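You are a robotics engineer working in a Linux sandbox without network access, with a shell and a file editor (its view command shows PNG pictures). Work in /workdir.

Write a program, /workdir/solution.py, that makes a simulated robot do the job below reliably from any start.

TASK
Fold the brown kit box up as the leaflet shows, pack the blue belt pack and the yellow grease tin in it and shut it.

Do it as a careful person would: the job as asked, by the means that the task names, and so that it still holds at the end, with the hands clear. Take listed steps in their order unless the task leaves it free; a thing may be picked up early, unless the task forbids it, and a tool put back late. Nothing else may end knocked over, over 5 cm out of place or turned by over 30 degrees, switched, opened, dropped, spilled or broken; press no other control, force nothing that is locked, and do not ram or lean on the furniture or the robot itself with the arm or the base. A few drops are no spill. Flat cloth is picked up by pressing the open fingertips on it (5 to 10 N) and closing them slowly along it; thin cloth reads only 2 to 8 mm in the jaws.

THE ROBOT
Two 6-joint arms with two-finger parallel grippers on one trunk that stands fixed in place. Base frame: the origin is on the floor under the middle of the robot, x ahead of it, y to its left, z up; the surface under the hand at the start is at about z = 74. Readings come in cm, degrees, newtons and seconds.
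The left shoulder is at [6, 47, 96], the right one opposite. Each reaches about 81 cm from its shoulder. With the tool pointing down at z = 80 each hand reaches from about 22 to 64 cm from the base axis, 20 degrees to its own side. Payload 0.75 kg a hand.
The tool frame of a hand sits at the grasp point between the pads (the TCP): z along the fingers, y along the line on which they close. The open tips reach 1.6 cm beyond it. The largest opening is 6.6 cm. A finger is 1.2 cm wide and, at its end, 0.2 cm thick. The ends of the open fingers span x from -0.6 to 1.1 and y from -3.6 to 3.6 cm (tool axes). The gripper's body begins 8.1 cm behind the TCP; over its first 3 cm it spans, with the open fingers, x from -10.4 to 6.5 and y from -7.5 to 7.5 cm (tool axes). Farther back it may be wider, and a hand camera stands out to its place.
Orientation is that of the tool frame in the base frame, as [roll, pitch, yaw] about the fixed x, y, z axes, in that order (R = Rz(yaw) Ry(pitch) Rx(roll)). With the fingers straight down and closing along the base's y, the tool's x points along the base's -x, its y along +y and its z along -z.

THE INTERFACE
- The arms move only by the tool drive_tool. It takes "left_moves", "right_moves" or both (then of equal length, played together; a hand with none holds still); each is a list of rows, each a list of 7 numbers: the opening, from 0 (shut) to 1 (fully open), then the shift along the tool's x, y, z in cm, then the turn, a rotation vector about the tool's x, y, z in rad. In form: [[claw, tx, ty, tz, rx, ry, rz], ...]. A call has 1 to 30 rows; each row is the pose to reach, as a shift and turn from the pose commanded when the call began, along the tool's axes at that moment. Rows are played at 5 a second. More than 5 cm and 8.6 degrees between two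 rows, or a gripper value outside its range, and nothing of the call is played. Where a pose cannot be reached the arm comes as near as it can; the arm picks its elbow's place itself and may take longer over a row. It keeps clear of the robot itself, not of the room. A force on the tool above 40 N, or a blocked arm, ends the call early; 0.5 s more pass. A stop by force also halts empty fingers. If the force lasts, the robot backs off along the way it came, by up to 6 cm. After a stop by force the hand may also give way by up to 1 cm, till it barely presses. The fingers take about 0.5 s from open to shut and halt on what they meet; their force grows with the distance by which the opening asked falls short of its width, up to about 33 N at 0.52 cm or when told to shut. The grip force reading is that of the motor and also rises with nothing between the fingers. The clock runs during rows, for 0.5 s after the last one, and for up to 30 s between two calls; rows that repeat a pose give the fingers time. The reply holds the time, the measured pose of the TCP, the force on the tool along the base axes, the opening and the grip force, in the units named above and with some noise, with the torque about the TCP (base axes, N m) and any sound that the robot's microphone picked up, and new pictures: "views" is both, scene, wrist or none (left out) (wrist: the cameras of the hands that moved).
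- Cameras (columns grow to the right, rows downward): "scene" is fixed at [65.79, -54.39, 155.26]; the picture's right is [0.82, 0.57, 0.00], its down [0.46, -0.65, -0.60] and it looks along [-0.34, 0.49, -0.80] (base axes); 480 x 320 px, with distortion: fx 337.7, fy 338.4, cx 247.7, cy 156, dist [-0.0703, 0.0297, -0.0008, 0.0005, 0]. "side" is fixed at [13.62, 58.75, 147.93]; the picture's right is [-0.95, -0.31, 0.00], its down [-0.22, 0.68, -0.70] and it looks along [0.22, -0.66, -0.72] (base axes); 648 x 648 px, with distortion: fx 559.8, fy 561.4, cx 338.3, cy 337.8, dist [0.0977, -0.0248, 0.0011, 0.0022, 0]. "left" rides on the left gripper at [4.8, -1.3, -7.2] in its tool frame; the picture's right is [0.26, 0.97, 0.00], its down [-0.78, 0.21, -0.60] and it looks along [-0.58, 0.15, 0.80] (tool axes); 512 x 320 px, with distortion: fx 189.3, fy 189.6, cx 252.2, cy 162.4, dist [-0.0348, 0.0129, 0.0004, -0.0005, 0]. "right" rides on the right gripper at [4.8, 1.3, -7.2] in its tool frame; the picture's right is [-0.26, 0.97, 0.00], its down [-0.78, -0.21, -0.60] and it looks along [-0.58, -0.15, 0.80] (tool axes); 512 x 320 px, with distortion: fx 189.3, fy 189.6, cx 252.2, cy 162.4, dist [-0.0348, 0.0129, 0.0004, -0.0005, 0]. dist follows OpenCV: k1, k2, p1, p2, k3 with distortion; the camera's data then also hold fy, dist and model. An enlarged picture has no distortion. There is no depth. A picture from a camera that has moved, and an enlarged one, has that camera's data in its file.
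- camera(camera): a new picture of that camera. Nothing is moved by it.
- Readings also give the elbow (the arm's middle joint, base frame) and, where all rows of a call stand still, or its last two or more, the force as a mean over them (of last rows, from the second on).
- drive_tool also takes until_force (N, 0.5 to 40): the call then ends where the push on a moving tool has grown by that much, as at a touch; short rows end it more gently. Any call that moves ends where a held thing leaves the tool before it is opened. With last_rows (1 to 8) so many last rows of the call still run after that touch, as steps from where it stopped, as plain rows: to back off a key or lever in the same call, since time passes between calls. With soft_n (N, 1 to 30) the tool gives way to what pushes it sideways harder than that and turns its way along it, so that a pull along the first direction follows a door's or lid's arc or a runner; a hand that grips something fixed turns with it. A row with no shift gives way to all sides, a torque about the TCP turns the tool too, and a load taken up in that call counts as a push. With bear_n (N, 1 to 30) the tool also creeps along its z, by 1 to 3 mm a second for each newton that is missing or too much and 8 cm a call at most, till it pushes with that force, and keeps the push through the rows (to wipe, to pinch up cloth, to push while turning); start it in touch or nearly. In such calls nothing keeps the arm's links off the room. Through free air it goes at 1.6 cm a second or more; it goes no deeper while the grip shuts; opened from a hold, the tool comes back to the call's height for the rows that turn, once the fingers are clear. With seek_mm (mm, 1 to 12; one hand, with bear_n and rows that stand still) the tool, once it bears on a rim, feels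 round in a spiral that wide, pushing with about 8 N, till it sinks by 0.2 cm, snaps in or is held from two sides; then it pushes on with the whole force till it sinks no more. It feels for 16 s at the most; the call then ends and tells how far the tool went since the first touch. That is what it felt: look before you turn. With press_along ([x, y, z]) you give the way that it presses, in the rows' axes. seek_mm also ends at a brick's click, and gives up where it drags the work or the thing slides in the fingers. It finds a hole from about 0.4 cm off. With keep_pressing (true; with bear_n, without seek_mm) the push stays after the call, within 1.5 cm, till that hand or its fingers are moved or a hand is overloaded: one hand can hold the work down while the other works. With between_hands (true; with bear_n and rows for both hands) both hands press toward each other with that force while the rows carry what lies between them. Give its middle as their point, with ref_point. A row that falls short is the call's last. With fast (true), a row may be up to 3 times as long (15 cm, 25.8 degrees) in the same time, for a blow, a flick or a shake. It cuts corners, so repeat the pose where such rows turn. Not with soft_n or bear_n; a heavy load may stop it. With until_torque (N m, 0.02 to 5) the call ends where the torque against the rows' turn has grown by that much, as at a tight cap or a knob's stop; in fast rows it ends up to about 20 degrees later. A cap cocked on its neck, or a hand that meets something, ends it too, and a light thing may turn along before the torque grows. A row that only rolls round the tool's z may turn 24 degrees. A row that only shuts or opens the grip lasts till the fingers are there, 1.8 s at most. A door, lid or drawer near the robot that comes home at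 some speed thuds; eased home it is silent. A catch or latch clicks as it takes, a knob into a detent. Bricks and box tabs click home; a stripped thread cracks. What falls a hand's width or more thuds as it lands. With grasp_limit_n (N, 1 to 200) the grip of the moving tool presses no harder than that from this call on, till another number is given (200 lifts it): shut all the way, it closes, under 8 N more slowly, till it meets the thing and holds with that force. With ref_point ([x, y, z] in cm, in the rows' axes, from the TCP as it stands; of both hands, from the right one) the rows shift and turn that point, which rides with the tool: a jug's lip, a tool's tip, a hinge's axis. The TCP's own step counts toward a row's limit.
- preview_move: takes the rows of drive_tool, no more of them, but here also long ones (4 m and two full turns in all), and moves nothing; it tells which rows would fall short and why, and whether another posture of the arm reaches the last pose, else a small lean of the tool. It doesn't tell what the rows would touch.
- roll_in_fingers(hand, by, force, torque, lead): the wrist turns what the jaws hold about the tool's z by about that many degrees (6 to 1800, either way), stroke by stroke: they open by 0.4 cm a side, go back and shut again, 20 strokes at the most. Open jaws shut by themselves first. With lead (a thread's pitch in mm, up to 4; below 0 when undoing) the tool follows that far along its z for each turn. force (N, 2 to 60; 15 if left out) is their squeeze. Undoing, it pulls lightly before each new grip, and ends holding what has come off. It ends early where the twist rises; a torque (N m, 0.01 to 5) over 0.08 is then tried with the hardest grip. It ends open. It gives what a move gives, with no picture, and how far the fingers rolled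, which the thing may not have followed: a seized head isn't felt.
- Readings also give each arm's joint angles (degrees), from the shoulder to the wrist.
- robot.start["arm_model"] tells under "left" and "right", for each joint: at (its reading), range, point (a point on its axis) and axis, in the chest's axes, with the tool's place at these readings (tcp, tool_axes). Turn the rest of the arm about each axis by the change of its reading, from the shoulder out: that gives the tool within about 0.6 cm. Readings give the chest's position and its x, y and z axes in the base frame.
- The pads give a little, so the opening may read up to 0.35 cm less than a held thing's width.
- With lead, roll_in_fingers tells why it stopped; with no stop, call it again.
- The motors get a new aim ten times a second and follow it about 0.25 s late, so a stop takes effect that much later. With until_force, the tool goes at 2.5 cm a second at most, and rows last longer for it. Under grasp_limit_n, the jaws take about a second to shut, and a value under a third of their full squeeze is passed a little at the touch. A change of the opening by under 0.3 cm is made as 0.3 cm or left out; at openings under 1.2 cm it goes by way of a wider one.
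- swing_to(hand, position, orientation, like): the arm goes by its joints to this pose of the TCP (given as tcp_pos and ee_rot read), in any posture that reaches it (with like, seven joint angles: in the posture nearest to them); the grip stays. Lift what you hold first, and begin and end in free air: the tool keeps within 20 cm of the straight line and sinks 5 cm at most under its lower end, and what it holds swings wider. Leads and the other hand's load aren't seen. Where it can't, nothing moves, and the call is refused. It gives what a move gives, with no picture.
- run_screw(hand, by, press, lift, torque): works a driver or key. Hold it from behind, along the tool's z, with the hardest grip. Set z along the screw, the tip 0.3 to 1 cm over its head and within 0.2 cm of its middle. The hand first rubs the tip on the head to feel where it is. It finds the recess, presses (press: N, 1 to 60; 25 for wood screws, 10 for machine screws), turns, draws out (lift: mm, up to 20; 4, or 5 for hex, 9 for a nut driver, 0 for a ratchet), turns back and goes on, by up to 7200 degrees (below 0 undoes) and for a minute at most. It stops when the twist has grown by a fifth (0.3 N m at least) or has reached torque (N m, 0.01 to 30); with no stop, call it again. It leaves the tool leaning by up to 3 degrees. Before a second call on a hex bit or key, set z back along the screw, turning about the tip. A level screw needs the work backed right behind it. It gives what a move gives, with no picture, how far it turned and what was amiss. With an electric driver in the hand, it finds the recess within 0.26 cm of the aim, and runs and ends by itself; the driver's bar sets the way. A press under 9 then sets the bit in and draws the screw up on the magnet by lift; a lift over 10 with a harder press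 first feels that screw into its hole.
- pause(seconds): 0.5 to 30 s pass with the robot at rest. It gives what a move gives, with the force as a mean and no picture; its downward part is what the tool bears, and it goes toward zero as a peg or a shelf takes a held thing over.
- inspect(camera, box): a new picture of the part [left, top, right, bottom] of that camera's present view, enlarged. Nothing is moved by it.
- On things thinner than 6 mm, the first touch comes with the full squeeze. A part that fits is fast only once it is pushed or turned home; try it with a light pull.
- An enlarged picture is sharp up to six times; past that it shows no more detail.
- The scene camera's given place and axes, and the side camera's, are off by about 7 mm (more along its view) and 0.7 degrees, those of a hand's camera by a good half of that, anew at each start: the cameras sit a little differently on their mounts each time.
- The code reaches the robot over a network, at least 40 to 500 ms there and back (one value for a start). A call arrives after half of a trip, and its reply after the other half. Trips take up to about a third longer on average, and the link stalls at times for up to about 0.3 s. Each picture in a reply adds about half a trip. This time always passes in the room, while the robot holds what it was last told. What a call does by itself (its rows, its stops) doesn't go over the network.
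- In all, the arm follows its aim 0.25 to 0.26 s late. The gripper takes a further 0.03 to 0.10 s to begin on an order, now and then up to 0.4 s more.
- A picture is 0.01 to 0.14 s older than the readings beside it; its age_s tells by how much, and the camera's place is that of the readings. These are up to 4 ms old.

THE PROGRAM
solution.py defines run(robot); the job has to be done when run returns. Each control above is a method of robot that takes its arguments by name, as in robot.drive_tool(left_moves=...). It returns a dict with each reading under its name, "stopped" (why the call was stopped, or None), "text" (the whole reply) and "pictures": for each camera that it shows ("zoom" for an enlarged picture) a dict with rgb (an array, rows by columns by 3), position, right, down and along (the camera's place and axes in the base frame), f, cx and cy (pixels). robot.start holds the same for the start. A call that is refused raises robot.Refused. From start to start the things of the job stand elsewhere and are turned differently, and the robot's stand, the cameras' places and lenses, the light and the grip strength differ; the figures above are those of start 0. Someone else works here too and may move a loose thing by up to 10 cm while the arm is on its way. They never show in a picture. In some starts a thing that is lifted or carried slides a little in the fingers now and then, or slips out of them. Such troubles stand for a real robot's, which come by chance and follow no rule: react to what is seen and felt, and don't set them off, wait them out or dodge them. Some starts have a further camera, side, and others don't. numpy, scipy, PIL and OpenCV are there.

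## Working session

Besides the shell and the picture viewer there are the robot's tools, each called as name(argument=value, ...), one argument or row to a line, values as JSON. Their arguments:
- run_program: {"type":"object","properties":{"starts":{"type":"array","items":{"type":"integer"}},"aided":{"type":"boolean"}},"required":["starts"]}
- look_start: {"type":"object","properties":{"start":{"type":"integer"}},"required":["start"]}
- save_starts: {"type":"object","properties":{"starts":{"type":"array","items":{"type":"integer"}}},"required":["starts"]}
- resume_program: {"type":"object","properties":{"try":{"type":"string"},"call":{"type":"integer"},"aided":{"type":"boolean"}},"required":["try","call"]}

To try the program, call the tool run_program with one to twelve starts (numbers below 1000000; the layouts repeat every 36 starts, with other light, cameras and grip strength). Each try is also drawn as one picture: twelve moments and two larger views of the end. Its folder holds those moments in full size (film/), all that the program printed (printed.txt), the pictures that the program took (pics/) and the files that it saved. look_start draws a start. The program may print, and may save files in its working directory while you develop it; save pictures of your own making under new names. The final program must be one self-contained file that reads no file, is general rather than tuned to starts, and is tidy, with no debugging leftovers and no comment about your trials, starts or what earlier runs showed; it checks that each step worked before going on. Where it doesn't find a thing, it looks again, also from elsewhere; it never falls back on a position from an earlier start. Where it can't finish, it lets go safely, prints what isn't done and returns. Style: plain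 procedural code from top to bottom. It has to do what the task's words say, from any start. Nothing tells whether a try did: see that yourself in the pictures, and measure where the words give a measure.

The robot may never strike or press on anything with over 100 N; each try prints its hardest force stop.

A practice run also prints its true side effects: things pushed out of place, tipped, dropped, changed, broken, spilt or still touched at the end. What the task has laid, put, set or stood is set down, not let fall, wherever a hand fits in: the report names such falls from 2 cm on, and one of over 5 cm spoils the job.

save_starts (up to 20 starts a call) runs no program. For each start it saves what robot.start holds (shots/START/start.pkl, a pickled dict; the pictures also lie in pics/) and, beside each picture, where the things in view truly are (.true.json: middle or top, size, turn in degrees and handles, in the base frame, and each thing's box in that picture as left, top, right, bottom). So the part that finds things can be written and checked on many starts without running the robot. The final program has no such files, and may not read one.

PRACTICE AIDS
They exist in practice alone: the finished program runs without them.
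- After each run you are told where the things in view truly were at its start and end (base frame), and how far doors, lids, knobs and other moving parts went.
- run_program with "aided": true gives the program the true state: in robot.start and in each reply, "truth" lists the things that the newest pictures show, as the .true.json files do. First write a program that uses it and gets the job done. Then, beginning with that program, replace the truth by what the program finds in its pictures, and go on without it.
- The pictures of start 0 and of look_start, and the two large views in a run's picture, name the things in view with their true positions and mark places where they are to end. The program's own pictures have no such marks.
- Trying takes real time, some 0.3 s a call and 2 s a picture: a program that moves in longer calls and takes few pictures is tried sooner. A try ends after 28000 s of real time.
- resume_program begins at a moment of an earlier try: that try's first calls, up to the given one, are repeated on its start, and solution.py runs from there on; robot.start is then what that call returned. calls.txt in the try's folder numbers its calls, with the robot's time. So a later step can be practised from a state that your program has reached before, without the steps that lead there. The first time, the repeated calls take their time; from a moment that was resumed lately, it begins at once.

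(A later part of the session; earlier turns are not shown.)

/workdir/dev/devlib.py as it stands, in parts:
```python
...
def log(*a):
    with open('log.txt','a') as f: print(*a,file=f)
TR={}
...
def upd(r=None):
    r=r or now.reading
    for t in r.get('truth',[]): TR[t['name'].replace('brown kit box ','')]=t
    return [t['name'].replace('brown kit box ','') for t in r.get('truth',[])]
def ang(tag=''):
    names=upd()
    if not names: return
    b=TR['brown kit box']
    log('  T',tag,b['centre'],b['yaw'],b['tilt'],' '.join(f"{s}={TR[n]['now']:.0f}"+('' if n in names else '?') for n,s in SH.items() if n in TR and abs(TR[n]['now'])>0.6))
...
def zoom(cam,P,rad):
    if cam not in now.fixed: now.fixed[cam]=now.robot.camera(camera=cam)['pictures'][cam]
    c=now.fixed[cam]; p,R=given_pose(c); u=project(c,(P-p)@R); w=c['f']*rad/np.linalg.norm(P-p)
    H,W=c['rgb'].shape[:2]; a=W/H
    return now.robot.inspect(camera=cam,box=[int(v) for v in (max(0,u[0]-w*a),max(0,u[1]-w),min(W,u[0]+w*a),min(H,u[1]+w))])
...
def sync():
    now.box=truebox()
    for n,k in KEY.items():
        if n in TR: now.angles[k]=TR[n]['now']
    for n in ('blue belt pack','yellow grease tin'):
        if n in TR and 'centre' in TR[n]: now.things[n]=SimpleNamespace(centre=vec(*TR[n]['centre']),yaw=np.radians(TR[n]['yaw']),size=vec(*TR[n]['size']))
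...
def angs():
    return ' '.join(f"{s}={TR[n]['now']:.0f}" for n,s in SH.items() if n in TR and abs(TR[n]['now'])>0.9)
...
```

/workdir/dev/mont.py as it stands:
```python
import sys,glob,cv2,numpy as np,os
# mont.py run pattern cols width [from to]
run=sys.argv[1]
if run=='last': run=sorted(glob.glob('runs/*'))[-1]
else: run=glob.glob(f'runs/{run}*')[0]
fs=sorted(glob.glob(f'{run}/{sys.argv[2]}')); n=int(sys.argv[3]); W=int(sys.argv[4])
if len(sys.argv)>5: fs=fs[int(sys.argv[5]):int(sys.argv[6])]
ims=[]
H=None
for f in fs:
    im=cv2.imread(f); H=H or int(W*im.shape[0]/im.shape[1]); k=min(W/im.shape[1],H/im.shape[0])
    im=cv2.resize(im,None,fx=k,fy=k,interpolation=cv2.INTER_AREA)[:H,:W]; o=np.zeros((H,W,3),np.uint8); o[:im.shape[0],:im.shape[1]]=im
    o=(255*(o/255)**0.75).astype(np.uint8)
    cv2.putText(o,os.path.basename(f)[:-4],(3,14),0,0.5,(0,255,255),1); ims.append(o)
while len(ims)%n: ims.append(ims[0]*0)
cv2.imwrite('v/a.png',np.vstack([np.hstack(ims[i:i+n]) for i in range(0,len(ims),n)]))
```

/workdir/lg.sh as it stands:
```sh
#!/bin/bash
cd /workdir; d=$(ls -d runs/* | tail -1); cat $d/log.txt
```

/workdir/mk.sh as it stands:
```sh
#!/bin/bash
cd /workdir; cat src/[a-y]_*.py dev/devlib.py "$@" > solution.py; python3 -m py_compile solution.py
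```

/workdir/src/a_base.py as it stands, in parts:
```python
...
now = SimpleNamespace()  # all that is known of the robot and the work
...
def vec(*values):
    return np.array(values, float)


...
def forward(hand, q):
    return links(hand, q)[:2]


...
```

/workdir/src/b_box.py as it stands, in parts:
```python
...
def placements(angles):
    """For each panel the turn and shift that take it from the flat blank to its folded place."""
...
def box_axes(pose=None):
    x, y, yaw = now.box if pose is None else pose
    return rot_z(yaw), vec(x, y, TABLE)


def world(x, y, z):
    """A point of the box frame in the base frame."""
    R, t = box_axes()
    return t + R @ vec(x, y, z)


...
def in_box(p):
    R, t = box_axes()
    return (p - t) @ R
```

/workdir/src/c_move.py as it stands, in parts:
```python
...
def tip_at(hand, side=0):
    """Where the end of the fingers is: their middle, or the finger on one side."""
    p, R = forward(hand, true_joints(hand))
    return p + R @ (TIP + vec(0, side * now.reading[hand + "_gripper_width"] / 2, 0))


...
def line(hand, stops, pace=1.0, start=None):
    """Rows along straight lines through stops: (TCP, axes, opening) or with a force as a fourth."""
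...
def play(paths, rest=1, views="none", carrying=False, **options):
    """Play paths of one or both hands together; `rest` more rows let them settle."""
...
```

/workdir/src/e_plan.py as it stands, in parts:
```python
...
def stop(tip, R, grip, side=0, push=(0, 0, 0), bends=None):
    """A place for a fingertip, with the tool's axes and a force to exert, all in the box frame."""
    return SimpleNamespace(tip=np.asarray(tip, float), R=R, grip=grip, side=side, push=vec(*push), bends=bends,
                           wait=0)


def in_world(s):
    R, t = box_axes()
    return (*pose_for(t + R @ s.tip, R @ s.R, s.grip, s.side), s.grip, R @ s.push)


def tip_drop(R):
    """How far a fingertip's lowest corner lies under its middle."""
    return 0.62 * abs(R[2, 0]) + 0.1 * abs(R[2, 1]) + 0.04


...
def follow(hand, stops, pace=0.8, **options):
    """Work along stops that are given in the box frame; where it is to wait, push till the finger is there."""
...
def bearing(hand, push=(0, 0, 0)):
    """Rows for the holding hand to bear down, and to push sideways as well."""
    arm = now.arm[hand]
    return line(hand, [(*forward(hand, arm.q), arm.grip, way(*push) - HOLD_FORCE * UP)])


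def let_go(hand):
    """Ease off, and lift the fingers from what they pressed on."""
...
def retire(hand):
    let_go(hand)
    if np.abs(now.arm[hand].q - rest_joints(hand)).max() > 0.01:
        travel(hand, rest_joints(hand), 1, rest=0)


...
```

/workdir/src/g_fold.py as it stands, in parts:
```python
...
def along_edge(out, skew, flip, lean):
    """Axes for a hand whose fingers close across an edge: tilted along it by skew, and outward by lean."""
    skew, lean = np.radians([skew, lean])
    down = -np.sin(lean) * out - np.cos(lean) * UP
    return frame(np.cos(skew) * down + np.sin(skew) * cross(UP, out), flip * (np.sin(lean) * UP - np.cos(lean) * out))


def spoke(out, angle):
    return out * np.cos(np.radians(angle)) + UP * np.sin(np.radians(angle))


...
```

```bash
cd /workdir && ./lg.sh; python3 dev/mont.py last 'pics/*zoom.png' 3 500
```

```text
[42.3 -6.   0.1]
0 [ 0.   18.98 15.09] [ 0.29 -0.    0.78] LS=89 RS=89 LF=90 RF=90 LB=85 RB=85 FW=90 WT=90 IW=90 BW=36 LID=25 LW=89 RW=93 FL=101 [42.3, -6.0, 74.1] 0 []
1 [ 0.   15.65 15.44] [ 0.3  -0.23  0.41] LS=89 RS=89 LF=90 RF=90 LB=84 RB=85 FW=90 WT=90 IW=90 BW=16 LID=63 LW=89 RW=93 FL=101 [42.3, -6.0, 74.1] 0 []
2 [ 0.   12.38 15.68] [ 0.26 -0.16  0.49] LS=89 RS=89 LF=90 RF=90 LB=84 RB=85 FW=90 WT=90 IW=90 BW=17 LID=76 LW=89 RW=93 FL=101 [42.3, -6.0, 74.1] 0 []
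3 [ 0.    9.32 15.8 ] [ 0.23 -0.03  0.36] LS=89 RS=89 LF=90 RF=90 LB=84 RB=85 FW=90 WT=90 IW=90 BW=21 LID=83 LW=89 RW=93 FL=101 [42.3, -6.0, 74.1] 0 []
4 [ 0.    6.39 15.82] [0.39 0.41 0.56] LS=89 RS=89 LF=90 RF=90 LB=104 RB=101 FW=90 WT=90 IW=90 BW=29 LID=83 LW=89 RW=93 FL=101 [42.3, -6.0, 74.2] 0 []
5 [ 0.    3.9  15.27] [0.47 0.2  0.63] LS=89 RS=89 LF=90 RF=90 LB=130 RB=138 FW=90 WT=89 IW=90 BW=38 LID=83 LW=106 RW=102 FL=103 [42.4, -6.0, 74.1] 0 []
6 [ 0.    2.22 13.86] [0.45 0.13 0.44] LS=89 RS=89 LF=90 RF=90 LB=130 RB=146 FW=90 WT=89 IW=90 BW=36 LID=95 LW=124 RW=111 FL=103 [42.4, -6.0, 74.1] 0 []
7 [ 0.    0.96 12.2 ] [0.41 0.05 0.35] LS=89 RS=89 LF=90 RF=90 LB=130 RB=156 FW=90 WT=89 IW=90 BW=33 LID=107 LW=134 RW=111 FL=103 [42.4, -6.0, 74.1] 0 []
8 [ 0.    0.12 10.4 ] [-0.2  -0.16 -0.3 ] LS=89 RS=89 LF=90 RF=90 LB=130 RB=88 FW=90 WT=89 IW=90 BW=14 LID=50 LW=89 RW=93 FL=101 [42.4, -6.0, 74.1] 0 []
9 [ 0.   -0.49  9.3 ] [-0.09 -0.12 -0.31] LS=89 RS=89 LF=90 RF=90 LB=130 RB=88 FW=90 WT=89 IW=90 BW=14 LID=50 LW=89 RW=93 FL=101 [42.4, -6.0, 74.1] 0 []
10 [ 0.   -0.85  8.43] [ 0.03 -0.11 -0.14] LS=89 RS=89 LF=90 RF=90 LB=130 RB=88 FW=90 WT=89 IW=90 BW=14 LID=50 LW=89 RW=93 FL=101 [42.4, -6.0, 74.1] 0 []
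11 [ 0.   -1.11  7.53] [ 0.12 -0.01 -0.11] LS=89 RS=89 LF=90 RF=90 LB=130 RB=88 FW=90 WT=89 IW=90 BW=14 LID=50 LW=89 RW=93 FL=101 [42.4, -6.0, 74.1] 0 []
12 [ 0.   -1.28  6.6 ] [ 0.09  0.02 -0.35] LS=89 RS=89 LF=90 RF=90 LB=130 RB=88 FW=90 WT=89 IW=90 BW=14 LID=50 LW=89 RW=93 FL=101 [42.4, -6.0, 74.1] 0 []
4 LS=89 RS=89 LF=90 RF=90 LB=130 RB=88 FW=90 WT=89 IW=90 BW=14 LID=50 LW=89 RW=93 FL=101 [-0.1  -1.98  4.94] []
8 LS=89 RS=89 LF=90 RF=90 LB=130 RB=88 FW=90 WT=89 IW=90 BW=14 LID=50 LW=89 RW=93 FL=101 [-0.33 -1.67  4.05] []
12 LS=89 RS=89 LF=90 RF=90 LB=130 RB=88 FW=90 WT=89 IW=90 BW=14 LID=50 LW=89 RW=93 FL=101 [-0.36 -1.61  3.61] []
20 LS=89 RS=89 LF=90 RF=90 LB=130 RB=88 FW=90 WT=89 IW=90 BW=14 LID=50 LW=89 RW=93 FL=101 [-0.66 -1.24  2.46] []
20 LS=89 RS=89 LF=90 RF=90 LB=130 RB=88 FW=90 WT=89 IW=90 BW=14 LID=50 LW=89 RW=93 FL=101 []
  T end [42.4, -6.1, 74.1] 5.0 0 LS=89 RS=89 LF=90 RF=90 LB=130? RB=88 FW=90 WT=89 IW=90 BW=14 LID=50 LW=89 RW=93 FL=101
  T end [42.4, -6.1, 74.1] 5.0 0 LS=89 RS=89 LF=90 RF=90 LB=130? RB=88 FW=90 WT=89 IW=90 BW=14 LID=50 LW=89 RW=93 FL=101
```

View /workdir/v/a.png

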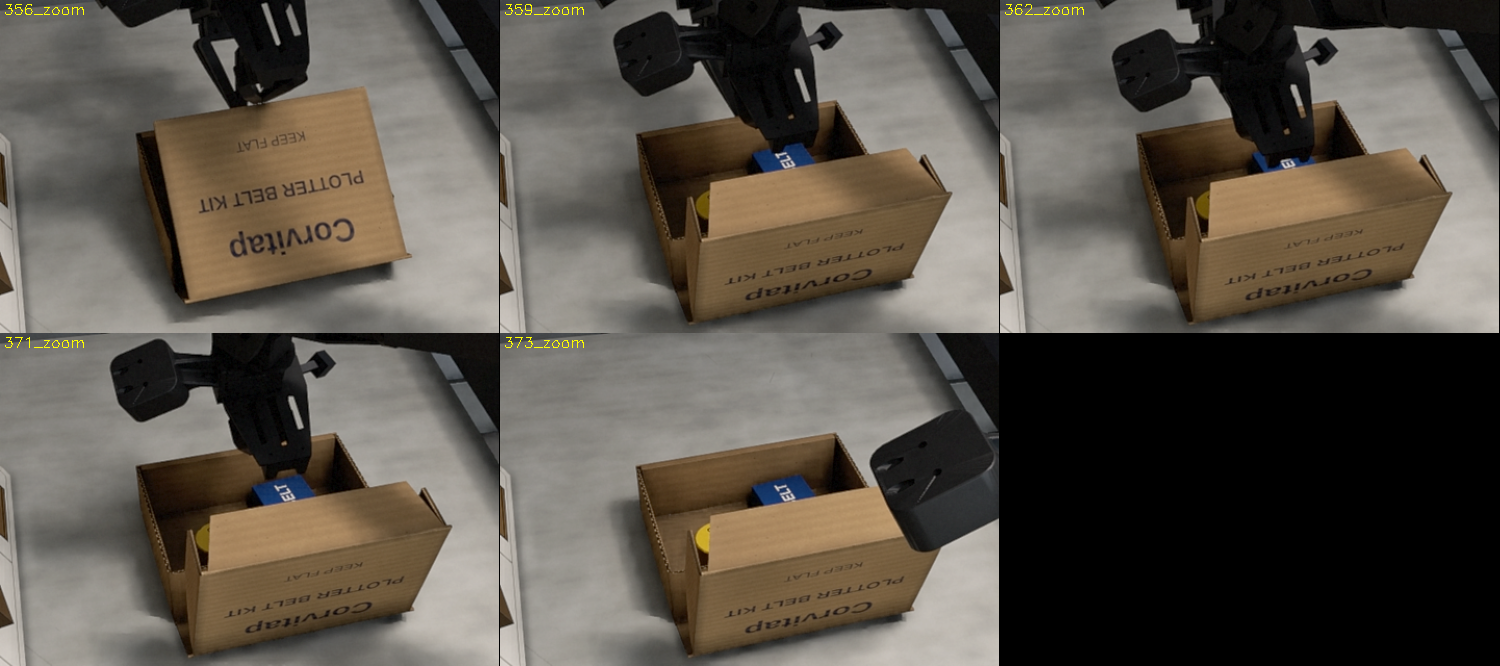

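```bash
cd /workdir && cat > dev/e26.py <<'EOF'
INIT={'left side':89,'right side':89,'left front ear':90,'right front ear':90,'left back ear':84,'right back ear':85,'wall top':90,'inner wall':90,'front wall':90,'left lid wing':89,'right lid wing':93,'lid flap':101}
def heard(): return [l for l in now.reading['text'].split('\n') if 'hear' in l]
def lid_point(b,l,rho,out=0.15):
    A,t=placements({**now.angles,'back':b,'lid':l})['lid']
    return A@vec(0,12.96+rho,0.15-out)+t
def exp():
    play({'right':bearing('right',(0,6,0))}); now.arm['right'].hold=1
    out=vec(0,1,0); hand='left'
    R=box_axes()[0].T@forward(hand,now.arm[hand].q)[1]; side=1 if R[1,1]>0 else -1
    root=vec(0,7.65,tip_drop(R)); W=19.7
    for aa in ((66,60,54),(48,42,36),(30,25,20)):
        follow(hand,[stop(root+W*spoke(out,a),R,1,side,-2*spoke(out,a)) for a in aa],.8,rest=0); upd(); log(aa,angs().split('IW')[1])
    follow(hand,[stop(root+(W+1)*spoke(out,17),R,1,side)],.8); upd(); log(angs().split('IW')[1]); sync()
    lean=35; R=along_edge(out,0,-side,lean)
    def at(b,l,d,grip=1,f=1.0):
        th=b+l
        if th<90-lean: p=lid_point(b,l,14.4,.15)+d*R[:,2]
        else: p=lid_point(b,l,14.4-d,.2)
        return stop(p,R,grip,side,f*spoke(out,b+l+90))
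    s0=at(11,0,3.4,f=0)
    follow(hand,[stop(s0.tip+(0,3.5,1),R,1,side),stop(s0.tip+(0,2.5,0),R,1,side),s0],.8); upd(); log(s0.tip,angs().split('IW')[1])
    st=[at(20,3,3.4),at(30,7,3.3),at(42,10,3.2),at(54,12,3.1),at(66,13,3.0),at(78,13,2.9),at(90,14,2.8),at(90,24,2.7),at(90,36,2.6),at(90,48,2.5),at(90,58,2.4,.5),at(90,66,2.4,0),at(90,72,2.4,0),at(90,78,2.4,0)]
    for i,s in enumerate(st):
        follow(hand,[s],1,rest=0); upd(); log(i,s.tip,in_box(tip_at(hand,side))-s.tip,angs(),TR['brown kit box']['centre'],TR['brown kit box']['tilt'],heard())
        if i in (3,9,11,13): zoom('scene',world(0,0,8),16)
    let_go('right'); retire('right')
    for f in (2,4,8,12,20):
        follow(hand,[at(90,90,2.4,0,f=f)]); upd(); log(f,angs(),in_box(tip_at(hand)),heard())
    follow(hand,[stop(lid_point(90,90,12,3),R,0)]); upd(); log(f,angs(),heard())
    zoom('scene',world(0,0,5),14)
    retire(hand); zoom('scene',world(0,0,5),14); ang('end')
    now.reading=now.robot.pause(seconds=10); ang('end')
EOF
./mk.sh dev/e26.py
```

```text
(no output)
```

resume_program(
  try="037_start25",
  call=291,
  aided=true,
)

```text
start 25: the program ran to its end; ended at 720 s after 39 calls; force stops 0; side effects: none; picture: runs/040_start25/film.png
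truly, at the start (base frame, cm): brown kit box middle [39.1, 0.1, 74.1], turned 5.0 degrees; blue belt pack middle [40.2, -23.3, 75.0], turned -13.0 degrees; brown kit box inside top [39.1, 0.2, 74.3], turned 5.0 degrees; yellow grease tin middle [42.7, -32.7, 75.0], turned 32.0 degrees; brown kit box back wall middle [38.2, 10.3, 74.1], turned to -0.0 degrees (shut 90.0, open 0.0); brown kit box left side middle [27.4, -1.0, 74.1], turned to 0.0 degrees (shut 90.0, open 0.0); brown kit box left back ear middle [26.4, 9.2, 74.1], turned to 0.0 degrees (shut 90.0, open 0.0); brown kit box front wall middle [40.1, -10.2, 74.1], turned to -0.0 degrees (shut 90.0, open 0.0); brown kit box lid middle [37.3, 20.1, 74.1], turned to 0.0 degrees (shut 90.0, open 0.0); brown kit box right side middle [50.9, 1.2, 74.1], turned to 0.0 degrees (shut 90.0, open 0.0); brown kit box right back ear middle [49.9, 11.4, 74.1], turned to 0.0 degrees (shut 90.0, open 0.0); brown kit box left front ear middle [28.3, -11.2, 74.1], turned to -0.0 degrees (shut 90.0, open 0.0); brown kit box left lid wing middle [26.5, 19.4, 74.1], turned to 0.0 degrees (shut 90.0, open 0.0); brown kit box wall top middle [40.4, -13.2, 74.1], turned to -0.0 degrees (shut 90.0, open 0.0); brown kit box inner wall middle [40.6, -16.1, 74.1], turned to -0.0 degrees (shut 90.0, open 0.0); brown kit box right lid wing middle [47.9, 21.4, 74.1], turned to 0.0 degrees (shut 90.0, open 0.0)
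truly, at the end (base frame, cm): brown kit box middle [42.2, -5.6, 74.1], turned 5.0 degrees; blue belt pack middle [38.8, -5.4, 75.3], turned -85.0 degrees; brown kit box inside top [42.1, -5.5, 74.3], turned 5.0 degrees; yellow grease tin middle [45.5, -5.0, 75.3], turned 125.0 degrees; brown kit box wall top middle [42.8, -13.0, 79.5], turned to 89.5 degrees (shut 90.0, open 0.0); brown kit box front wall middle [42.8, -13.3, 76.8], turned to 89.5 degrees (shut 90.0, open 0.0); brown kit box inner wall middle [42.8, -12.6, 76.8], turned to 89.7 degrees (shut 90.0, open 0.0); brown kit box lid middle [41.3, 3.4, 85.2], turned to 54.5 degrees (shut 90.0, open 0.0); brown kit box lid flap middle [41.5, 1.1, 94.2], turned to -8.0 degrees (shut 90.0, open 0.0); brown kit box left side middle [33.0, -6.5, 76.8], turned to 89.8 degrees (shut 90.0, open 0.0); brown kit box left lid wing middle [32.8, 0.5, 84.9], turned to 88.7 degrees (shut 90.0, open 0.0); brown kit box back wall middle [41.3, 3.7, 76.2], turned to 51.3 degrees (shut 90.0, open 0.0); brown kit box left back ear middle [35.3, 1.2, 76.8], turned to 87.2 degrees (shut 90.0, open 0.0); brown kit box right lid wing middle [50.1, 2.1, 84.9], turned to 92.7 degrees (shut 90.0, open 0.0); brown kit box right back ear middle [47.7, 2.4, 76.8], turned to 87.2 degrees (shut 90.0, open 0.0); brown kit box right side middle [51.3, -4.8, 76.8], turned to 89.8 degrees (shut 90.0, open 0.0)
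truly, parts that move: brown kit box back wall turns from 90 (shut) to 0 (open) degrees: -0 at the start, -0 to 90.5 on the way, 51.3 at the end; brown kit box left side turns from 90 (shut) to 0 (open) degrees: 0 at the start, 0 to 89.8 on the way, 89.8 at the end; brown kit box left back ear turns from 90 (shut) to 0 (open) degrees: 0 at the start, 0 to 90.1 on the way, 87.2 at the end; brown kit box front wall turns from 90 (shut) to 0 (open) degrees: -0 at the start, -0 to 90.5 on the way, 89.5 at the end; brown kit box lid turns from 90 (shut) to 0 (open) degrees: 0 at the start, -2.8 to 95.5 on the way, 54.5 at the end; brown kit box right side turns from 90 (shut) to 0 (open) degrees: 0 at the start, 0 to 89.8 on the way, 89.8 at the end; brown kit box right back ear turns from 90 (shut) to 0 (open) degrees: 0 at the start, 0 to 90.1 on the way, 87.2 at the end; brown kit box left front ear turns from 90 (shut) to 0 (open) degrees: -0 at the start, -0 to -0 on the way, -0 at the end
```

```bash
cd /workdir && ./lg.sh; python3 dev/mont.py last 'pics/*zoom.png' 3 500
```

```text
[42.3 -6.1  0.1]
(66, 60, 54) =90 BW=50 LID=7 LW=89 RW=93 FL=101
(48, 42, 36) =90 BW=34 LID=3 LW=89 RW=93 FL=101
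(30, 25, 20) =90 BW=21 LID=-2 LW=89 RW=93 FL=101
=90 BW=21 LID=-2 LW=89 RW=93 FL=101
[ 0.   25.08  0.98] =90 BW=19 LID=-3 LW=89 RW=93 FL=93
0 [ 0.   24.    4.67] [ 0.04 -0.08  0.2 ] LS=89 RS=89 LF=90 RF=90 LB=84 RB=85 FW=90 WT=90 IW=90 BW=23 LID=-2 LW=89 RW=93 FL=93 [42.3, -6.0, 74.1] 0 []
1 [ 0.   21.95  8.65] [ 0.08 -0.11  0.2 ] LS=89 RS=89 LF=90 RF=90 LB=85 RB=85 FW=90 WT=90 IW=90 BW=34 LID=1 LW=89 RW=93 FL=93 [42.3, -6.0, 74.1] 0 []
2 [ 0.   18.74 12.34] [ 0.05 -0.03  0.12] LS=89 RS=89 LF=90 RF=90 LB=86 RB=86 FW=90 WT=90 IW=90 BW=47 LID=4 LW=89 RW=93 FL=93 [42.3, -6.0, 74.1] 0 []
3 [ 0.   15.55 14.69] [ 0.08  0.03 -0.11] LS=89 RS=89 LF=90 RF=90 LB=87 RB=87 FW=90 WT=90 IW=90 BW=58 LID=6 LW=89 RW=93 FL=93 [42.3, -6.0, 74.1] 0 []
4 [ 0.   12.18 16.15] [ 0.08  0.19 -0.09] LS=89 RS=89 LF=90 RF=90 LB=88 RB=88 FW=90 WT=90 IW=90 BW=70 LID=7 LW=89 RW=93 FL=93 [42.3, -6.0, 74.1] 0 []
5 [ 0.    8.75 16.85] [ 0.04  0.16 -0.08] LS=89 RS=89 LF=90 RF=90 LB=89 RB=89 FW=90 WT=90 IW=90 BW=82 LID=8 LW=89 RW=93 FL=93 [42.3, -6.0, 74.1] 0 []
6 [ 0.    5.04 16.76] [0.19 0.06 0.07] LS=89 RS=89 LF=90 RF=90 LB=90 RB=90 FW=90 WT=90 IW=90 BW=90 LID=14 LW=89 RW=93 FL=93 [42.3, -6.0, 74.1] 0 []
7 [ 0.    3.07 16.23] [0.33 0.19 0.03] LS=89 RS=89 LF=90 RF=90 LB=90 RB=90 FW=90 WT=90 IW=90 BW=90 LID=23 LW=89 RW=93 FL=93 [42.3, -6.0, 74.1] 0 []
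8 [ 0.    0.88 15.12] [ 0.29  0.18 -0.06] LS=89 RS=89 LF=90 RF=90 LB=90 RB=90 FW=90 WT=90 IW=90 BW=90 LID=36 LW=89 RW=93 FL=93 [42.3, -6.0, 74.1] 0 []
9 [ 0.   -1.06 13.57] [0.45 0.32 0.44] LS=89 RS=89 LF=90 RF=90 LB=90 RB=90 FW=89 WT=90 IW=90 BW=90 LID=45 LW=89 RW=93 FL=93 [42.3, -6.0, 74.3] 1 []
10 [ 0.   -2.42 11.99] [ 0.24 -0.11  0.45] LS=89 RS=89 LF=90 RF=90 LB=90 RB=90 FW=90 WT=89 IW=90 BW=90 LID=57 LW=89 RW=93 FL=93 [42.3, -6.0, 74.1] 0 []
11 [ 0.   -3.23 10.52] [-0.04 -0.16  0.2 ] LS=89 RS=89 LF=90 RF=90 LB=90 RB=90 FW=90 WT=89 IW=90 BW=90 LID=66 LW=89 RW=93 FL=93 [42.3, -6.0, 74.1] 0 []
12 [ 0.   -3.7   9.36] [ 0.02 -0.13  0.36] LS=89 RS=89 LF=90 RF=90 LB=90 RB=90 FW=90 WT=89 IW=90 BW=90 LID=71 LW=89 RW=93 FL=93 [42.3, -6.0, 74.1] 0 []
13 [ 0.   -4.05  8.15] [ 0.12 -0.42  1.72] LS=89 RS=89 LF=90 RF=90 LB=90 RB=90 FW=90 WT=89 IW=90 BW=90 LID=71 LW=89 RW=93 FL=93 [42.3, -6.0, 74.6] 3 []
2 LS=89 RS=89 LF=90 RF=90 LB=90 RB=90 FW=90 WT=89 IW=90 BW=90 LID=86 LW=89 RW=93 FL=38 [ 0.2  -4.89  6.7 ] []
4 LS=89 RS=89 LF=90 RF=90 LB=90 RB=90 FW=90 WT=89 IW=90 BW=90 LID=86 LW=89 RW=93 FL=31 [ 0.2  -4.89  6.54] []
8 LS=89 RS=89 LF=90 RF=90 LB=90 RB=90 FW=90 WT=89 IW=90 BW=89 LID=90 LW=89 RW=93 FL=2 [ 0.22 -4.81  6.1 ] []
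12 LS=89 RS=89 LF=90 RF=90 LB=90 RB=90 FW=90 WT=89 IW=90 BW=88 LID=90 LW=89 RW=93 FL=-2 [ 0.21 -4.78  6.05] []
20 LS=90 RS=90 LF=90 RF=90 LB=90 RB=90 FW=89 WT=90 IW=90 BW=88 LID=96 LW=89 RW=93 FL=-68 [ 0.03 -4.4   5.14] []
20 LS=90 RS=90 LF=90 RF=90 LB=89 RB=89 FW=90 WT=90 IW=90 BW=87 LID=82 LW=89 RW=93 FL=-9 []
  T end [42.2, -5.6, 74.1] 5.0 0 LS=90 RS=90 LF=90? RF=90? LB=87 RB=87 FW=90 WT=90 IW=90 BW=51 LID=54 LW=89 RW=93 FL=-8
  T end [42.2, -5.6, 74.1] 5.0 0 LS=90 RS=90 LF=90? RF=90? LB=87 RB=87 FW=90 WT=90 IW=90 BW=51 LID=54 LW=89 RW=93 FL=-8
```

View /workdir/v/a.png

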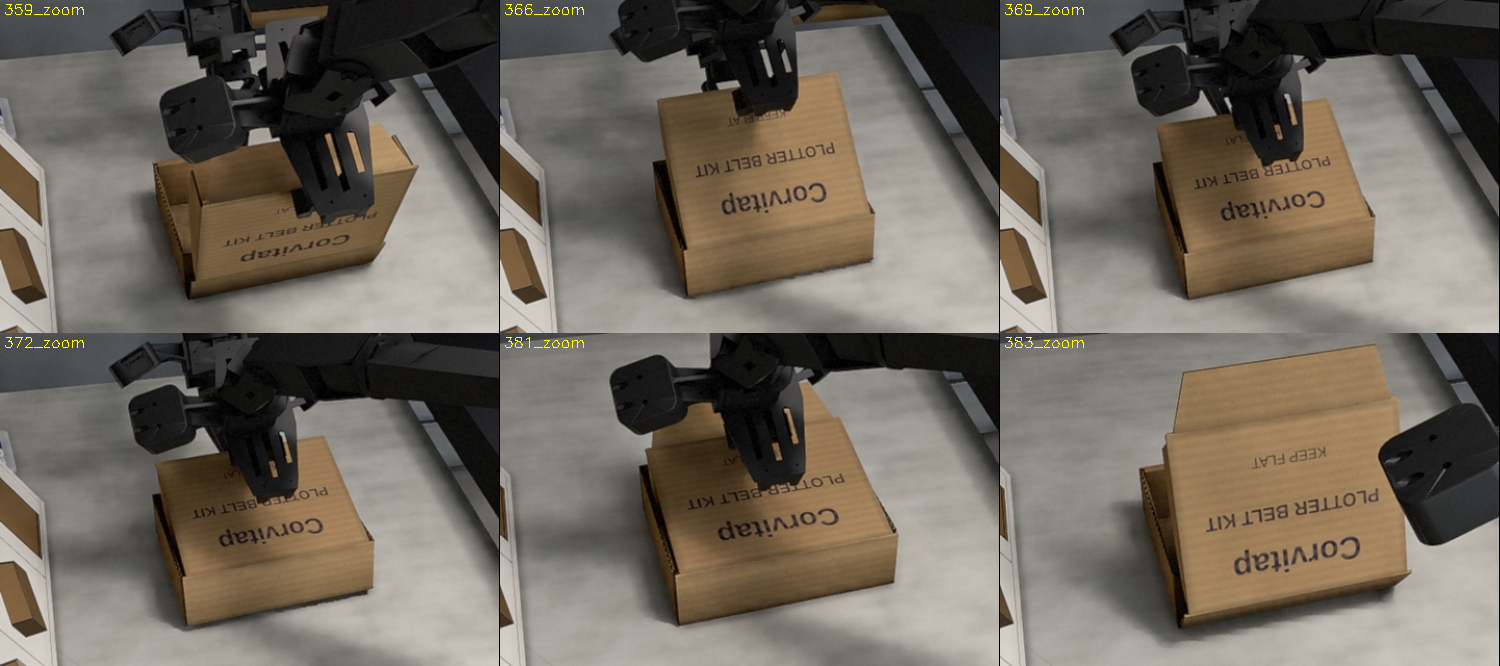

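```bash
cd /workdir && sed -n 288,300p runs/040_start25/calls.txt; cat > dev/e26.py <<'EOF'
INIT={'left side':89,'right side':89,'left front ear':90,'right front ear':90,'left back ear':84,'right back ear':85,'wall top':90,'inner wall':90,'front wall':90,'left lid wing':89,'right lid wing':93,'lid flap':101}
def heard(): return [l for l in now.reading['text'].split('\n') if 'hear' in l]
def lid_point(b,l,rho,out=0.15):
    A,t=placements({**now.angles,'back':b,'lid':l})['lid']
    return A@vec(0,12.96+rho,0.15-out)+t
def exp():
    play({'right':bearing('right',(0,6,0))}); now.arm['right'].hold=1
    RH=box_axes()[0].T@forward('right',now.arm['right'].q)[1]
    out=vec(0,1,0); hand='left'
    R=box_axes()[0].T@forward(hand,now.arm[hand].q)[1]; side=1 if R[1,1]>0 else -1
    root=vec(0,7.65,tip_drop(R)); W=19.7
    for aa in ((66,60,54),(48,42,36),(30,25,20)):
        follow(hand,[stop(root+W*spoke(out,a),R,1,side,-2*spoke(out,a)) for a in aa],.8,rest=0); upd(); log(aa,angs().split('IW')[1])
    p=root+(W+1)*spoke(out,17)
    follow(hand,[stop(p,R,1,side),stop(p+(0,0,7),R,1,side)],.8); upd(); log(angs().split('IW')[1]); sync()
    lean=48; R=along_edge(out,0,-side,lean); face=along_edge(out,0,-side,lean-19)[:,2]
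    def at(b,l,d,f=1.0):
        th=b+l
        if th<90-lean+19: p=lid_point(b,l,14.4,.15)+d*face+(0,.3,0)
        else: p=lid_point(b,l,14.4-d,.4)
        return stop(p,R,0,0,f*spoke(out,b+l+90))
    s0=at(14,0,4.2,f=0)
    follow(hand,[stop((0,31,13),R,0),stop((0,30,2),R,0),s0],1.2); upd(); log(s0.tip,angs().split('IW')[1])
    st=[at(22,2,4.2),at(30,5,4.1),at(42,7,4),at(54,8,3.9),at(66,9,3.8),at(78,10,3.7),at(90,11,3.6),at(90,24,3.6),at(90,36,3.6),at(90,48,3.6),at(90,58,3.6),at(90,66,3.6)]
    for i,s in enumerate(st):
        follow(hand,[s],1,rest=0); upd(); log(i,s.tip,in_box(tip_at(hand))-s.tip,angs(),TR['brown kit box']['centre'],TR['brown kit box']['tilt'],heard())
        if i in (1,11): zoom('side' if 0 else 'scene',world(0,4,8),20)
    follow('right',[stop((0,-7.6,5.9),RH,0),stop((0,-8,7.4),RH,0),stop((0,-6.5,7.4),RH,0)],.5); upd(); log('guide',angs(),TR['brown kit box']['centre'])
    zoom('right',world(0,-7,6),10) if 0 else now.robot.inspect(camera='right',box=[0,0,512,320])
    for l,y in ((70,-6.5),(74,-6.6),(78,-6.9)):
        play({hand:line(hand,[in_world(at(90,l,3.6,1.5))],.5),'right':line('right',[in_world(stop((0,y,7.0),RH,0))],.5)}); upd(); log(l,angs(),TR['brown kit box']['centre'],heard())
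    now.robot.inspect(camera='right',box=[0,0,512,320])
    follow('right',[stop((0,-9,8),RH,0)]); now.arm['right'].hold=None; retire('right')
    for f in (2,4,8,12):
        follow(hand,[at(90,90,3.6,f=f)]); upd(); log(f,angs(),in_box(tip_at(hand)),heard())
    follow(hand,[stop(lid_point(90,90,11,3),R,0)]); upd(); log(f,angs(),heard())
    zoom('scene',world(0,0,5),14)
    retire(hand); zoom('scene',world(0,0,5),14); ang('end')
    now.reading=now.robot.pause(seconds=10); ang('end')
EOF
./mk.sh dev/e26.py
```

```text
288 651.3 s drive_tool
289 653.5 s drive_tool
290 655.8 s drive_tool
291 658.9 s drive_tool
292 659.7 s swing_to
293 660.5 s swing_to
294 662.3 s drive_tool
295 664.7 s drive_tool
296 667.1 s drive_tool
297 669.5 s drive_tool
298 670.7 s drive_tool
299 673.9 s drive_tool
300 675.3 s drive_tool
```

resume_program(
  try="037_start25",
  call=291,
  aided=true,
)

```text
start 25: the program ran to its end; ended at 726 s after 40 calls; force stops 0; side effects: none; picture: runs/041_start25/film.png
truly, at the start (base frame, cm): brown kit box middle [39.1, 0.1, 74.1], turned 5.0 degrees; blue belt pack middle [40.2, -23.3, 75.0], turned -13.0 degrees; brown kit box inside top [39.1, 0.2, 74.3], turned 5.0 degrees; yellow grease tin middle [42.7, -32.7, 75.0], turned 32.0 degrees; brown kit box back wall middle [38.2, 10.3, 74.1], turned to -0.0 degrees (shut 90.0, open 0.0); brown kit box left side middle [27.4, -1.0, 74.1], turned to 0.0 degrees (shut 90.0, open 0.0); brown kit box left back ear middle [26.4, 9.2, 74.1], turned to 0.0 degrees (shut 90.0, open 0.0); brown kit box front wall middle [40.1, -10.2, 74.1], turned to -0.0 degrees (shut 90.0, open 0.0); brown kit box lid middle [37.3, 20.1, 74.1], turned to 0.0 degrees (shut 90.0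, open 0.0); brown kit box right side middle [50.9, 1.2, 74.1], turned to 0.0 degrees (shut 90.0, open 0.0); brown kit box right back ear middle [49.9, 11.4, 74.1], turned to 0.0 degrees (shut 90.0, open 0.0); brown kit box left front ear middle [28.3, -11.2, 74.1], turned to -0.0 degrees (shut 90.0, open 0.0); brown kit box left lid wing middle [26.5, 19.4, 74.1], turned to 0.0 degrees (shut 90.0, open 0.0); brown kit box wall top middle [40.4, -13.2, 74.1], turned to -0.0 degrees (shut 90.0, open 0.0); brown kit box inner wall middle [40.6, -16.1, 74.1], turned to -0.0 degrees (shut 90.0, open 0.0); brown kit box right lid wing middle [47.9, 21.4, 74.1], turned to 0.0 degrees (shut 90.0, open 0.0)
truly, at the end (base frame, cm): brown kit box middle [42.2, -5.5, 74.1], turned 5.0 degrees; blue belt pack middle [38.9, -5.4, 75.3], turned -85.0 degrees; brown kit box inside top [42.2, -5.4, 74.3], turned 5.0 degrees; yellow grease tin middle [45.6, -5.0, 75.3], turned 125.0 degrees; brown kit box wall top middle [42.9, -12.9, 79.5], turned to 89.5 degrees (shut 90.0, open 0.0); brown kit box front wall middle [43.0, -13.2, 76.8], turned to 89.5 degrees (shut 90.0, open 0.0); brown kit box inner wall middle [42.9, -12.5, 76.8], turned to 89.8 degrees (shut 90.0, open 0.0); brown kit box lid middle [41.4, 3.3, 85.2], turned to 54.7 degrees (shut 90.0, open 0.0); brown kit box left side middle [33.1, -6.4, 76.8], turned to 89.6 degrees (shut 90.0, open 0.0); brown kit box left lid wing middle [32.9, 0.5, 84.9], turned to 89.1 degrees (shut 90.0, open 0.0); brown kit box lid flap middle [41.8, -0.7, 91.0], turned to 100.2 degrees (shut 90.0, open 0.0); brown kit box back wall middle [41.4, 3.7, 76.2], turned to 51.8 degrees (shut 90.0, open 0.0); brown kit box left back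 ear middle [35.3, 1.3, 76.8], turned to 87.0 degrees (shut 90.0, open 0.0); brown kit box right lid wing middle [50.2, 2.1, 84.9], turned to 93.0 degrees (shut 90.0, open 0.0); brown kit box right back ear middle [47.8, 2.5, 76.8], turned to 87.0 degrees (shut 90.0, open 0.0); brown kit box right side middle [51.4, -4.7, 76.8], turned to 89.6 degrees (shut 90.0, open 0.0)
truly, parts that move: brown kit box back wall turns from 90 (shut) to 0 (open) degrees: -0 at the start, -0 to 90.5 on the way, 51.8 at the end; brown kit box left side turns from 90 (shut) to 0 (open) degrees: 0 at the start, 0 to 89.6 on the way, 89.6 at the end; brown kit box left back ear turns from 90 (shut) to 0 (open) degrees: 0 at the start, 0 to 90 on the way, 87 at the end; brown kit box front wall turns from 90 (shut) to 0 (open) degrees: -0 at the start, -0 to 90.5 on the way, 89.5 at the end; brown kit box lid turns from 90 (shut) to 0 (open) degrees: 0 at the start, -1.6 to 92.6 on the way, 54.7 at the end; brown kit box right side turns from 90 (shut) to 0 (open) degrees: 0 at the start, 0 to 89.6 on the way, 89.6 at the end; brown kit box right back ear turns from 90 (shut) to 0 (open) degrees: 0 at the start, 0 to 90 on the way, 87 at the end; brown kit box left front ear turns from 90 (shut) to 0 (open) degrees: -0 at the start, -0 to 90 on the way, 90 at the end
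```

```bash
cd /workdir && ./lg.sh; python3 dev/mont.py last 'pics/*zoom.png' 3 500
```

```text
[42.3 -6.1  0.1]
(66, 60, 54) =90 BW=50 LID=7 LW=89 RW=93 FL=101
(48, 42, 36) =90 BW=34 LID=3 LW=89 RW=93 FL=101
(30, 25, 20) =90 BW=21 LID=-2 LW=89 RW=93 FL=101
=90 BW=21 LID=-2 LW=89 RW=93 FL=101
[ 0.   25.07  1.1 ] =90 BW=21 LID=-2 LW=89 RW=93 FL=101
0 [ 0.   24.05  4.19] [ 0.06 -0.1   0.2 ] LS=89 RS=89 LF=90 RF=90 LB=84 RB=85 FW=90 WT=90 IW=90 BW=26 LID=-1 LW=89 RW=93 FL=101 [42.3, -6.0, 74.1] 0 []
1 [ 0.   22.44  7.36] [0.05 0.01 0.21] LS=89 RS=89 LF=90 RF=90 LB=84 RB=85 FW=90 WT=90 IW=90 BW=34 LID=1 LW=89 RW=93 FL=101 [42.3, -6.0, 74.1] 0 []
2 [ 0.   19.52 10.97] [ 0.05 -0.    0.17] LS=89 RS=89 LF=90 RF=90 LB=84 RB=86 FW=90 WT=90 IW=90 BW=45 LID=4 LW=89 RW=93 FL=101 [42.3, -6.0, 74.1] 0 []
3 [ 0.   16.05 13.53] [0.07 0.06 0.1 ] LS=89 RS=89 LF=90 RF=90 LB=84 RB=87 FW=90 WT=90 IW=90 BW=56 LID=6 LW=89 RW=93 FL=101 [42.3, -6.0, 74.1] 0 []
4 [ 0.   12.94 15.14] [ 0.07  0.1  -0.11] LS=89 RS=89 LF=90 RF=90 LB=84 RB=88 FW=90 WT=90 IW=90 BW=67 LID=7 LW=89 RW=93 FL=101 [42.3, -6.0, 74.1] 0 []
5 [ 0.    9.53 16.02] [ 0.04  0.14 -0.11] LS=89 RS=89 LF=90 RF=90 LB=84 RB=89 FW=90 WT=90 IW=90 BW=79 LID=7 LW=89 RW=93 FL=101 [42.3, -6.0, 74.1] 0 []
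6 [ 0.    5.98 16.14] [ 0.09  0.12 -0.04] LS=89 RS=89 LF=90 RF=90 LB=84 RB=90 FW=90 WT=90 IW=90 BW=90 LID=10 LW=89 RW=93 FL=101 [42.3, -6.0, 74.1] 0 []
7 [ 0.    3.62 15.49] [ 0.19  0.15 -0.02] LS=89 RS=89 LF=90 RF=90 LB=84 RB=90 FW=90 WT=90 IW=90 BW=90 LID=23 LW=89 RW=93 FL=101 [42.3, -6.0, 74.1] 0 []
8 [ 0.    1.63 14.43] [ 0.26  0.11 -0.05] LS=89 RS=89 LF=90 RF=90 LB=84 RB=90 FW=90 WT=90 IW=90 BW=90 LID=35 LW=89 RW=93 FL=101 [42.3, -6.0, 74.1] 0 []
9 [ 0.   -0.11 12.98] [ 0.24  0.15 -0.05] LS=89 RS=89 LF=90 RF=90 LB=84 RB=90 FW=90 WT=90 IW=90 BW=90 LID=47 LW=89 RW=93 FL=101 [42.3, -6.0, 74.1] 0 []
10 [ 0.   -1.3  11.52] [ 0.24  0.16 -0.05] LS=89 RS=89 LF=90 RF=90 LB=84 RB=90 FW=90 WT=90 IW=90 BW=90 LID=57 LW=89 RW=93 FL=101 [42.3, -6.0, 74.1] 0 []
11 [ 0.   -2.05 10.22] [ 0.21  0.1  -0.08] LS=89 RS=89 LF=90 RF=90 LB=84 RB=90 FW=90 WT=90 IW=90 BW=90 LID=66 LW=89 RW=93 FL=101 [42.3, -6.0, 74.1] 0 []
guide LS=89 RS=89 LF=90 RF=90 LB=90 RB=90 FW=90 WT=90 IW=90 BW=90 LID=66 LW=89 RW=93 FL=101 [42.3, -6.0, 74.1]
70 LS=89 RS=89 LF=90 RF=90 LB=90 RB=90 FW=90 WT=90 IW=90 BW=90 LID=70 LW=89 RW=93 FL=101 [42.3, -6.0, 74.1] []
74 LS=89 RS=89 LF=90 RF=90 LB=90 RB=90 FW=90 WT=90 IW=90 BW=90 LID=74 LW=89 RW=93 FL=101 [42.3, -6.0, 74.1] []
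78 LS=89 RS=89 LF=90 RF=90 LB=90 RB=90 FW=90 WT=90 IW=90 BW=90 LID=78 LW=89 RW=93 FL=101 [42.3, -6.0, 74.1] []
2 LS=89 RS=89 LF=90 RF=90 LB=90 RB=90 FW=90 WT=90 IW=90 BW=90 LID=90 LW=89 RW=93 FL=100 [ 0.11 -3.02  5.74] []
4 LS=90 RS=90 LF=90 RF=90 LB=90 RB=90 FW=90 WT=90 IW=90 BW=90 LID=92 LW=89 RW=93 FL=100 [ 0.14 -3.05  5.47] []
8 LS=90 RS=90 LF=90 RF=90 LB=90 RB=90 FW=90 WT=90 IW=90 BW=90 LID=93 LW=89 RW=93 FL=100 [ 0.1  -3.04  5.3 ] []
12 LS=90 RS=90 LF=90 RF=90 LB=90 RB=90 FW=90 WT=90 IW=90 BW=90 LID=93 LW=89 RW=93 FL=100 [ 0.1  -3.07  5.28] []
12 LS=90 RS=90 LF=90 RF=90 LB=89 RB=89 FW=90 WT=90 IW=90 BW=87 LID=81 LW=89 RW=93 FL=100 []
  T end [42.2, -5.5, 74.1] 5.0 0 LS=90 RS=90 LF=90? RF=90? LB=87 RB=87 FW=90 WT=90 IW=90 BW=52 LID=55 LW=89 RW=93 FL=100
  T end [42.2, -5.5, 74.1] 5.0 0 LS=90 RS=90 LF=90? RF=90? LB=87 RB=87 FW=90 WT=90 IW=90 BW=52 LID=55 LW=89 RW=93 FL=100
```

View /workdir/v/a.png

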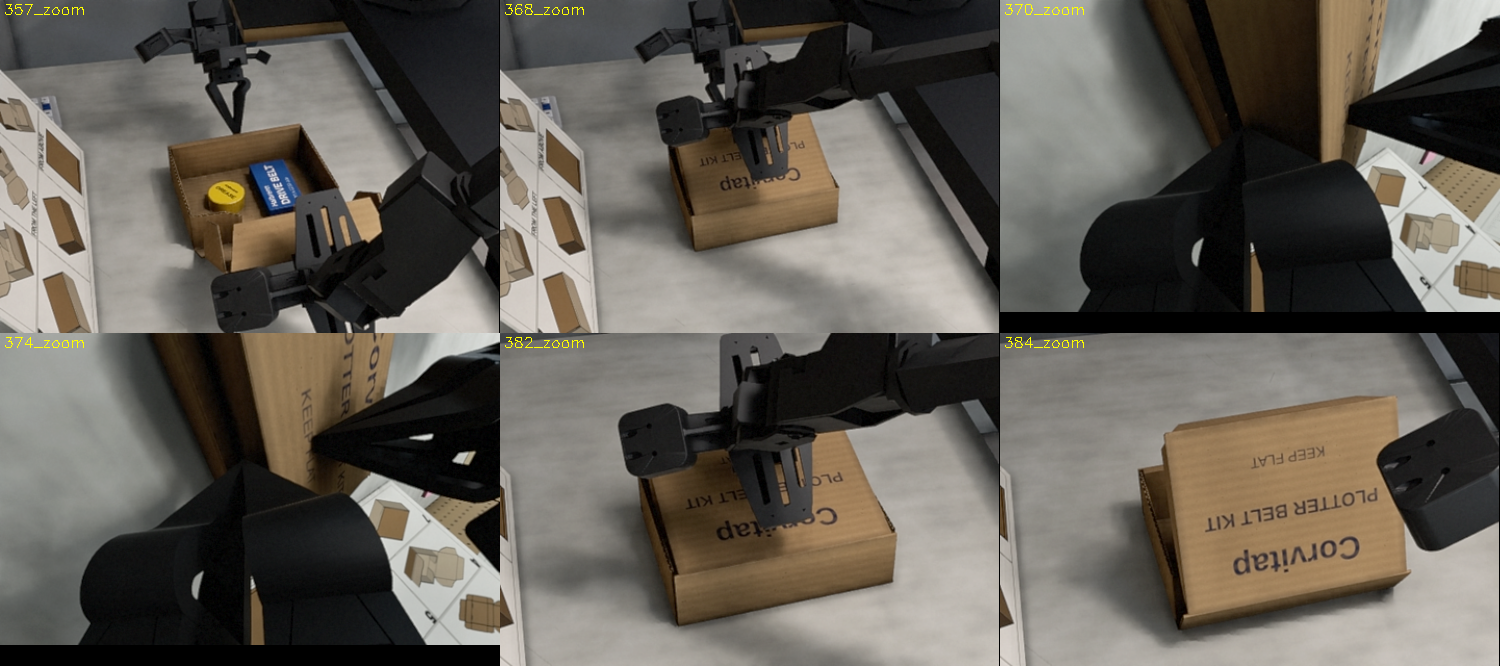

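```bash
cd /workdir && ls runs/00[3-9]*/pics | head -80; ls v; ls runs/003_start2 runs/004_start3
```

```text
runs/003_start2/pics:
000_left.json
000_left.png
000_right.json
000_right.png
000_scene.json
000_scene.png
000_side.json
000_side.png
001_zoom.json
001_zoom.png
002_zoom.json
002_zoom.png
003_zoom.json
003_zoom.png
004_zoom.json
004_zoom.png
005_zoom.json
005_zoom.png
006_scene.json
006_scene.png

runs/004_start3/pics:
000_left.json
000_left.png
000_right.json
000_right.png
000_scene.json
000_scene.png
000_side.json
000_side.png
004_zoom.json
004_zoom.png
005_zoom.json
005_zoom.png
006_right.json
006_right.png
008_zoom.json
008_zoom.png
009_zoom.json
009_zoom.png
010_right.json
010_right.png
013_zoom.json
013_zoom.png
014_zoom.json
014_zoom.png
015_right.json
015_right.png

runs/005_start4/pics:
000_left.json
000_left.png
000_right.json
000_right.png
000_scene.json
000_scene.png
000_side.json
000_side.png
002_zoom.json
002_zoom.png
003_zoom.json
003_zoom.png
004_zoom.json
004_zoom.png
005_zoom.json
005_zoom.png
006_zoom.json
006_zoom.png
007_zoom.json
007_zoom.png

runs/006_start23/pics:
000_left.json
000_left.png
000_right.json
000_right.png
000_scene.json
000_scene.png
000_side.json
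a.png
b.png
c.png
cal.pkl
runs/003_start2:
calls.txt
film
film.png
pics
printed.txt
solution.py

runs/004_start3:
calls.txt
film
film.png
pics
printed.txt
solution.py
```

```bash
cd /workdir && python3 - <<'EOF'
import cv2,glob
for f in sorted(glob.glob('runs/00[345]*/pics/*zoom.png')): print(f,cv2.imread(f).shape)
EOF
python3 dev/mont.py runs/005_start4 'pics/*zoom.png' 3 600 || cat dev/mont.py
```

```text
runs/003_start2/pics/001_zoom.png (648, 648, 3)
runs/003_start2/pics/002_zoom.png (648, 648, 3)
runs/003_start2/pics/003_zoom.png (648, 648, 3)
runs/003_start2/pics/004_zoom.png (648, 648, 3)
runs/003_start2/pics/005_zoom.png (648, 648, 3)
runs/004_start3/pics/004_zoom.png (648, 648, 3)
runs/004_start3/pics/005_zoom.png (648, 648, 3)
runs/004_start3/pics/008_zoom.png (648, 648, 3)
runs/004_start3/pics/009_zoom.png (648, 648, 3)
runs/004_start3/pics/013_zoom.png (648, 648, 3)
runs/004_start3/pics/014_zoom.png (648, 648, 3)
runs/005_start4/pics/002_zoom.png (320, 480, 3)
runs/005_start4/pics/003_zoom.png (320, 480, 3)
runs/005_start4/pics/004_zoom.png (320, 480, 3)
runs/005_start4/pics/005_zoom.png (648, 648, 3)
runs/005_start4/pics/006_zoom.png (648, 648, 3)
runs/005_start4/pics/007_zoom.png (648, 648, 3)
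import sys,glob,cv2,numpy as np,os
# mont.py run pattern cols width [from to]
run=sys.argv[1]
if run=='last': run=sorted(glob.glob('runs/*'))[-1]
else: run=glob.glob(f'runs/{run}*')[0]
fs=sorted(glob.glob(f'{run}/{sys.argv[2]}')); n=int(sys.argv[3]); W=int(sys.argv[4])
if len(sys.argv)>5: fs=fs[int(sys.argv[5]):int(sys.argv[6])]
ims=[]
H=None
for f in fs:
    im=cv2.imread(f); H=H or int(W*im.shape[0]/im.shape[1]); k=min(W/im.shape[1],H/im.shape[0])
    im=cv2.resize(im,None,fx=k,fy=k,interpolation=cv2.INTER_AREA)[:H,:W]; o=np.zeros((H,W,3),np.uint8); o[:im.shape[0],:im.shape[1]]=im
    o=(255*(o/255)**0.75).astype(np.uint8)
    cv2.putText(o,os.path.basename(f)[:-4],(3,14),0,0.5,(0,255,255),1); ims.append(o)
while len(ims)%n: ims.append(ims[0]*0)
cv2.imwrite('v/a.png',np.vstack([np.hstack(ims[i:i+n]) for i in range(0,len(ims),n)]))Traceback (most recent call last):
  File "/workdir/dev/mont.py", line 5, in <module>
    else: run=glob.glob(f'runs/{run}*')[0]
              ~~~~~~~~~~~~~~~~~~~~~~~~~^^^
IndexError: list index out of range
```

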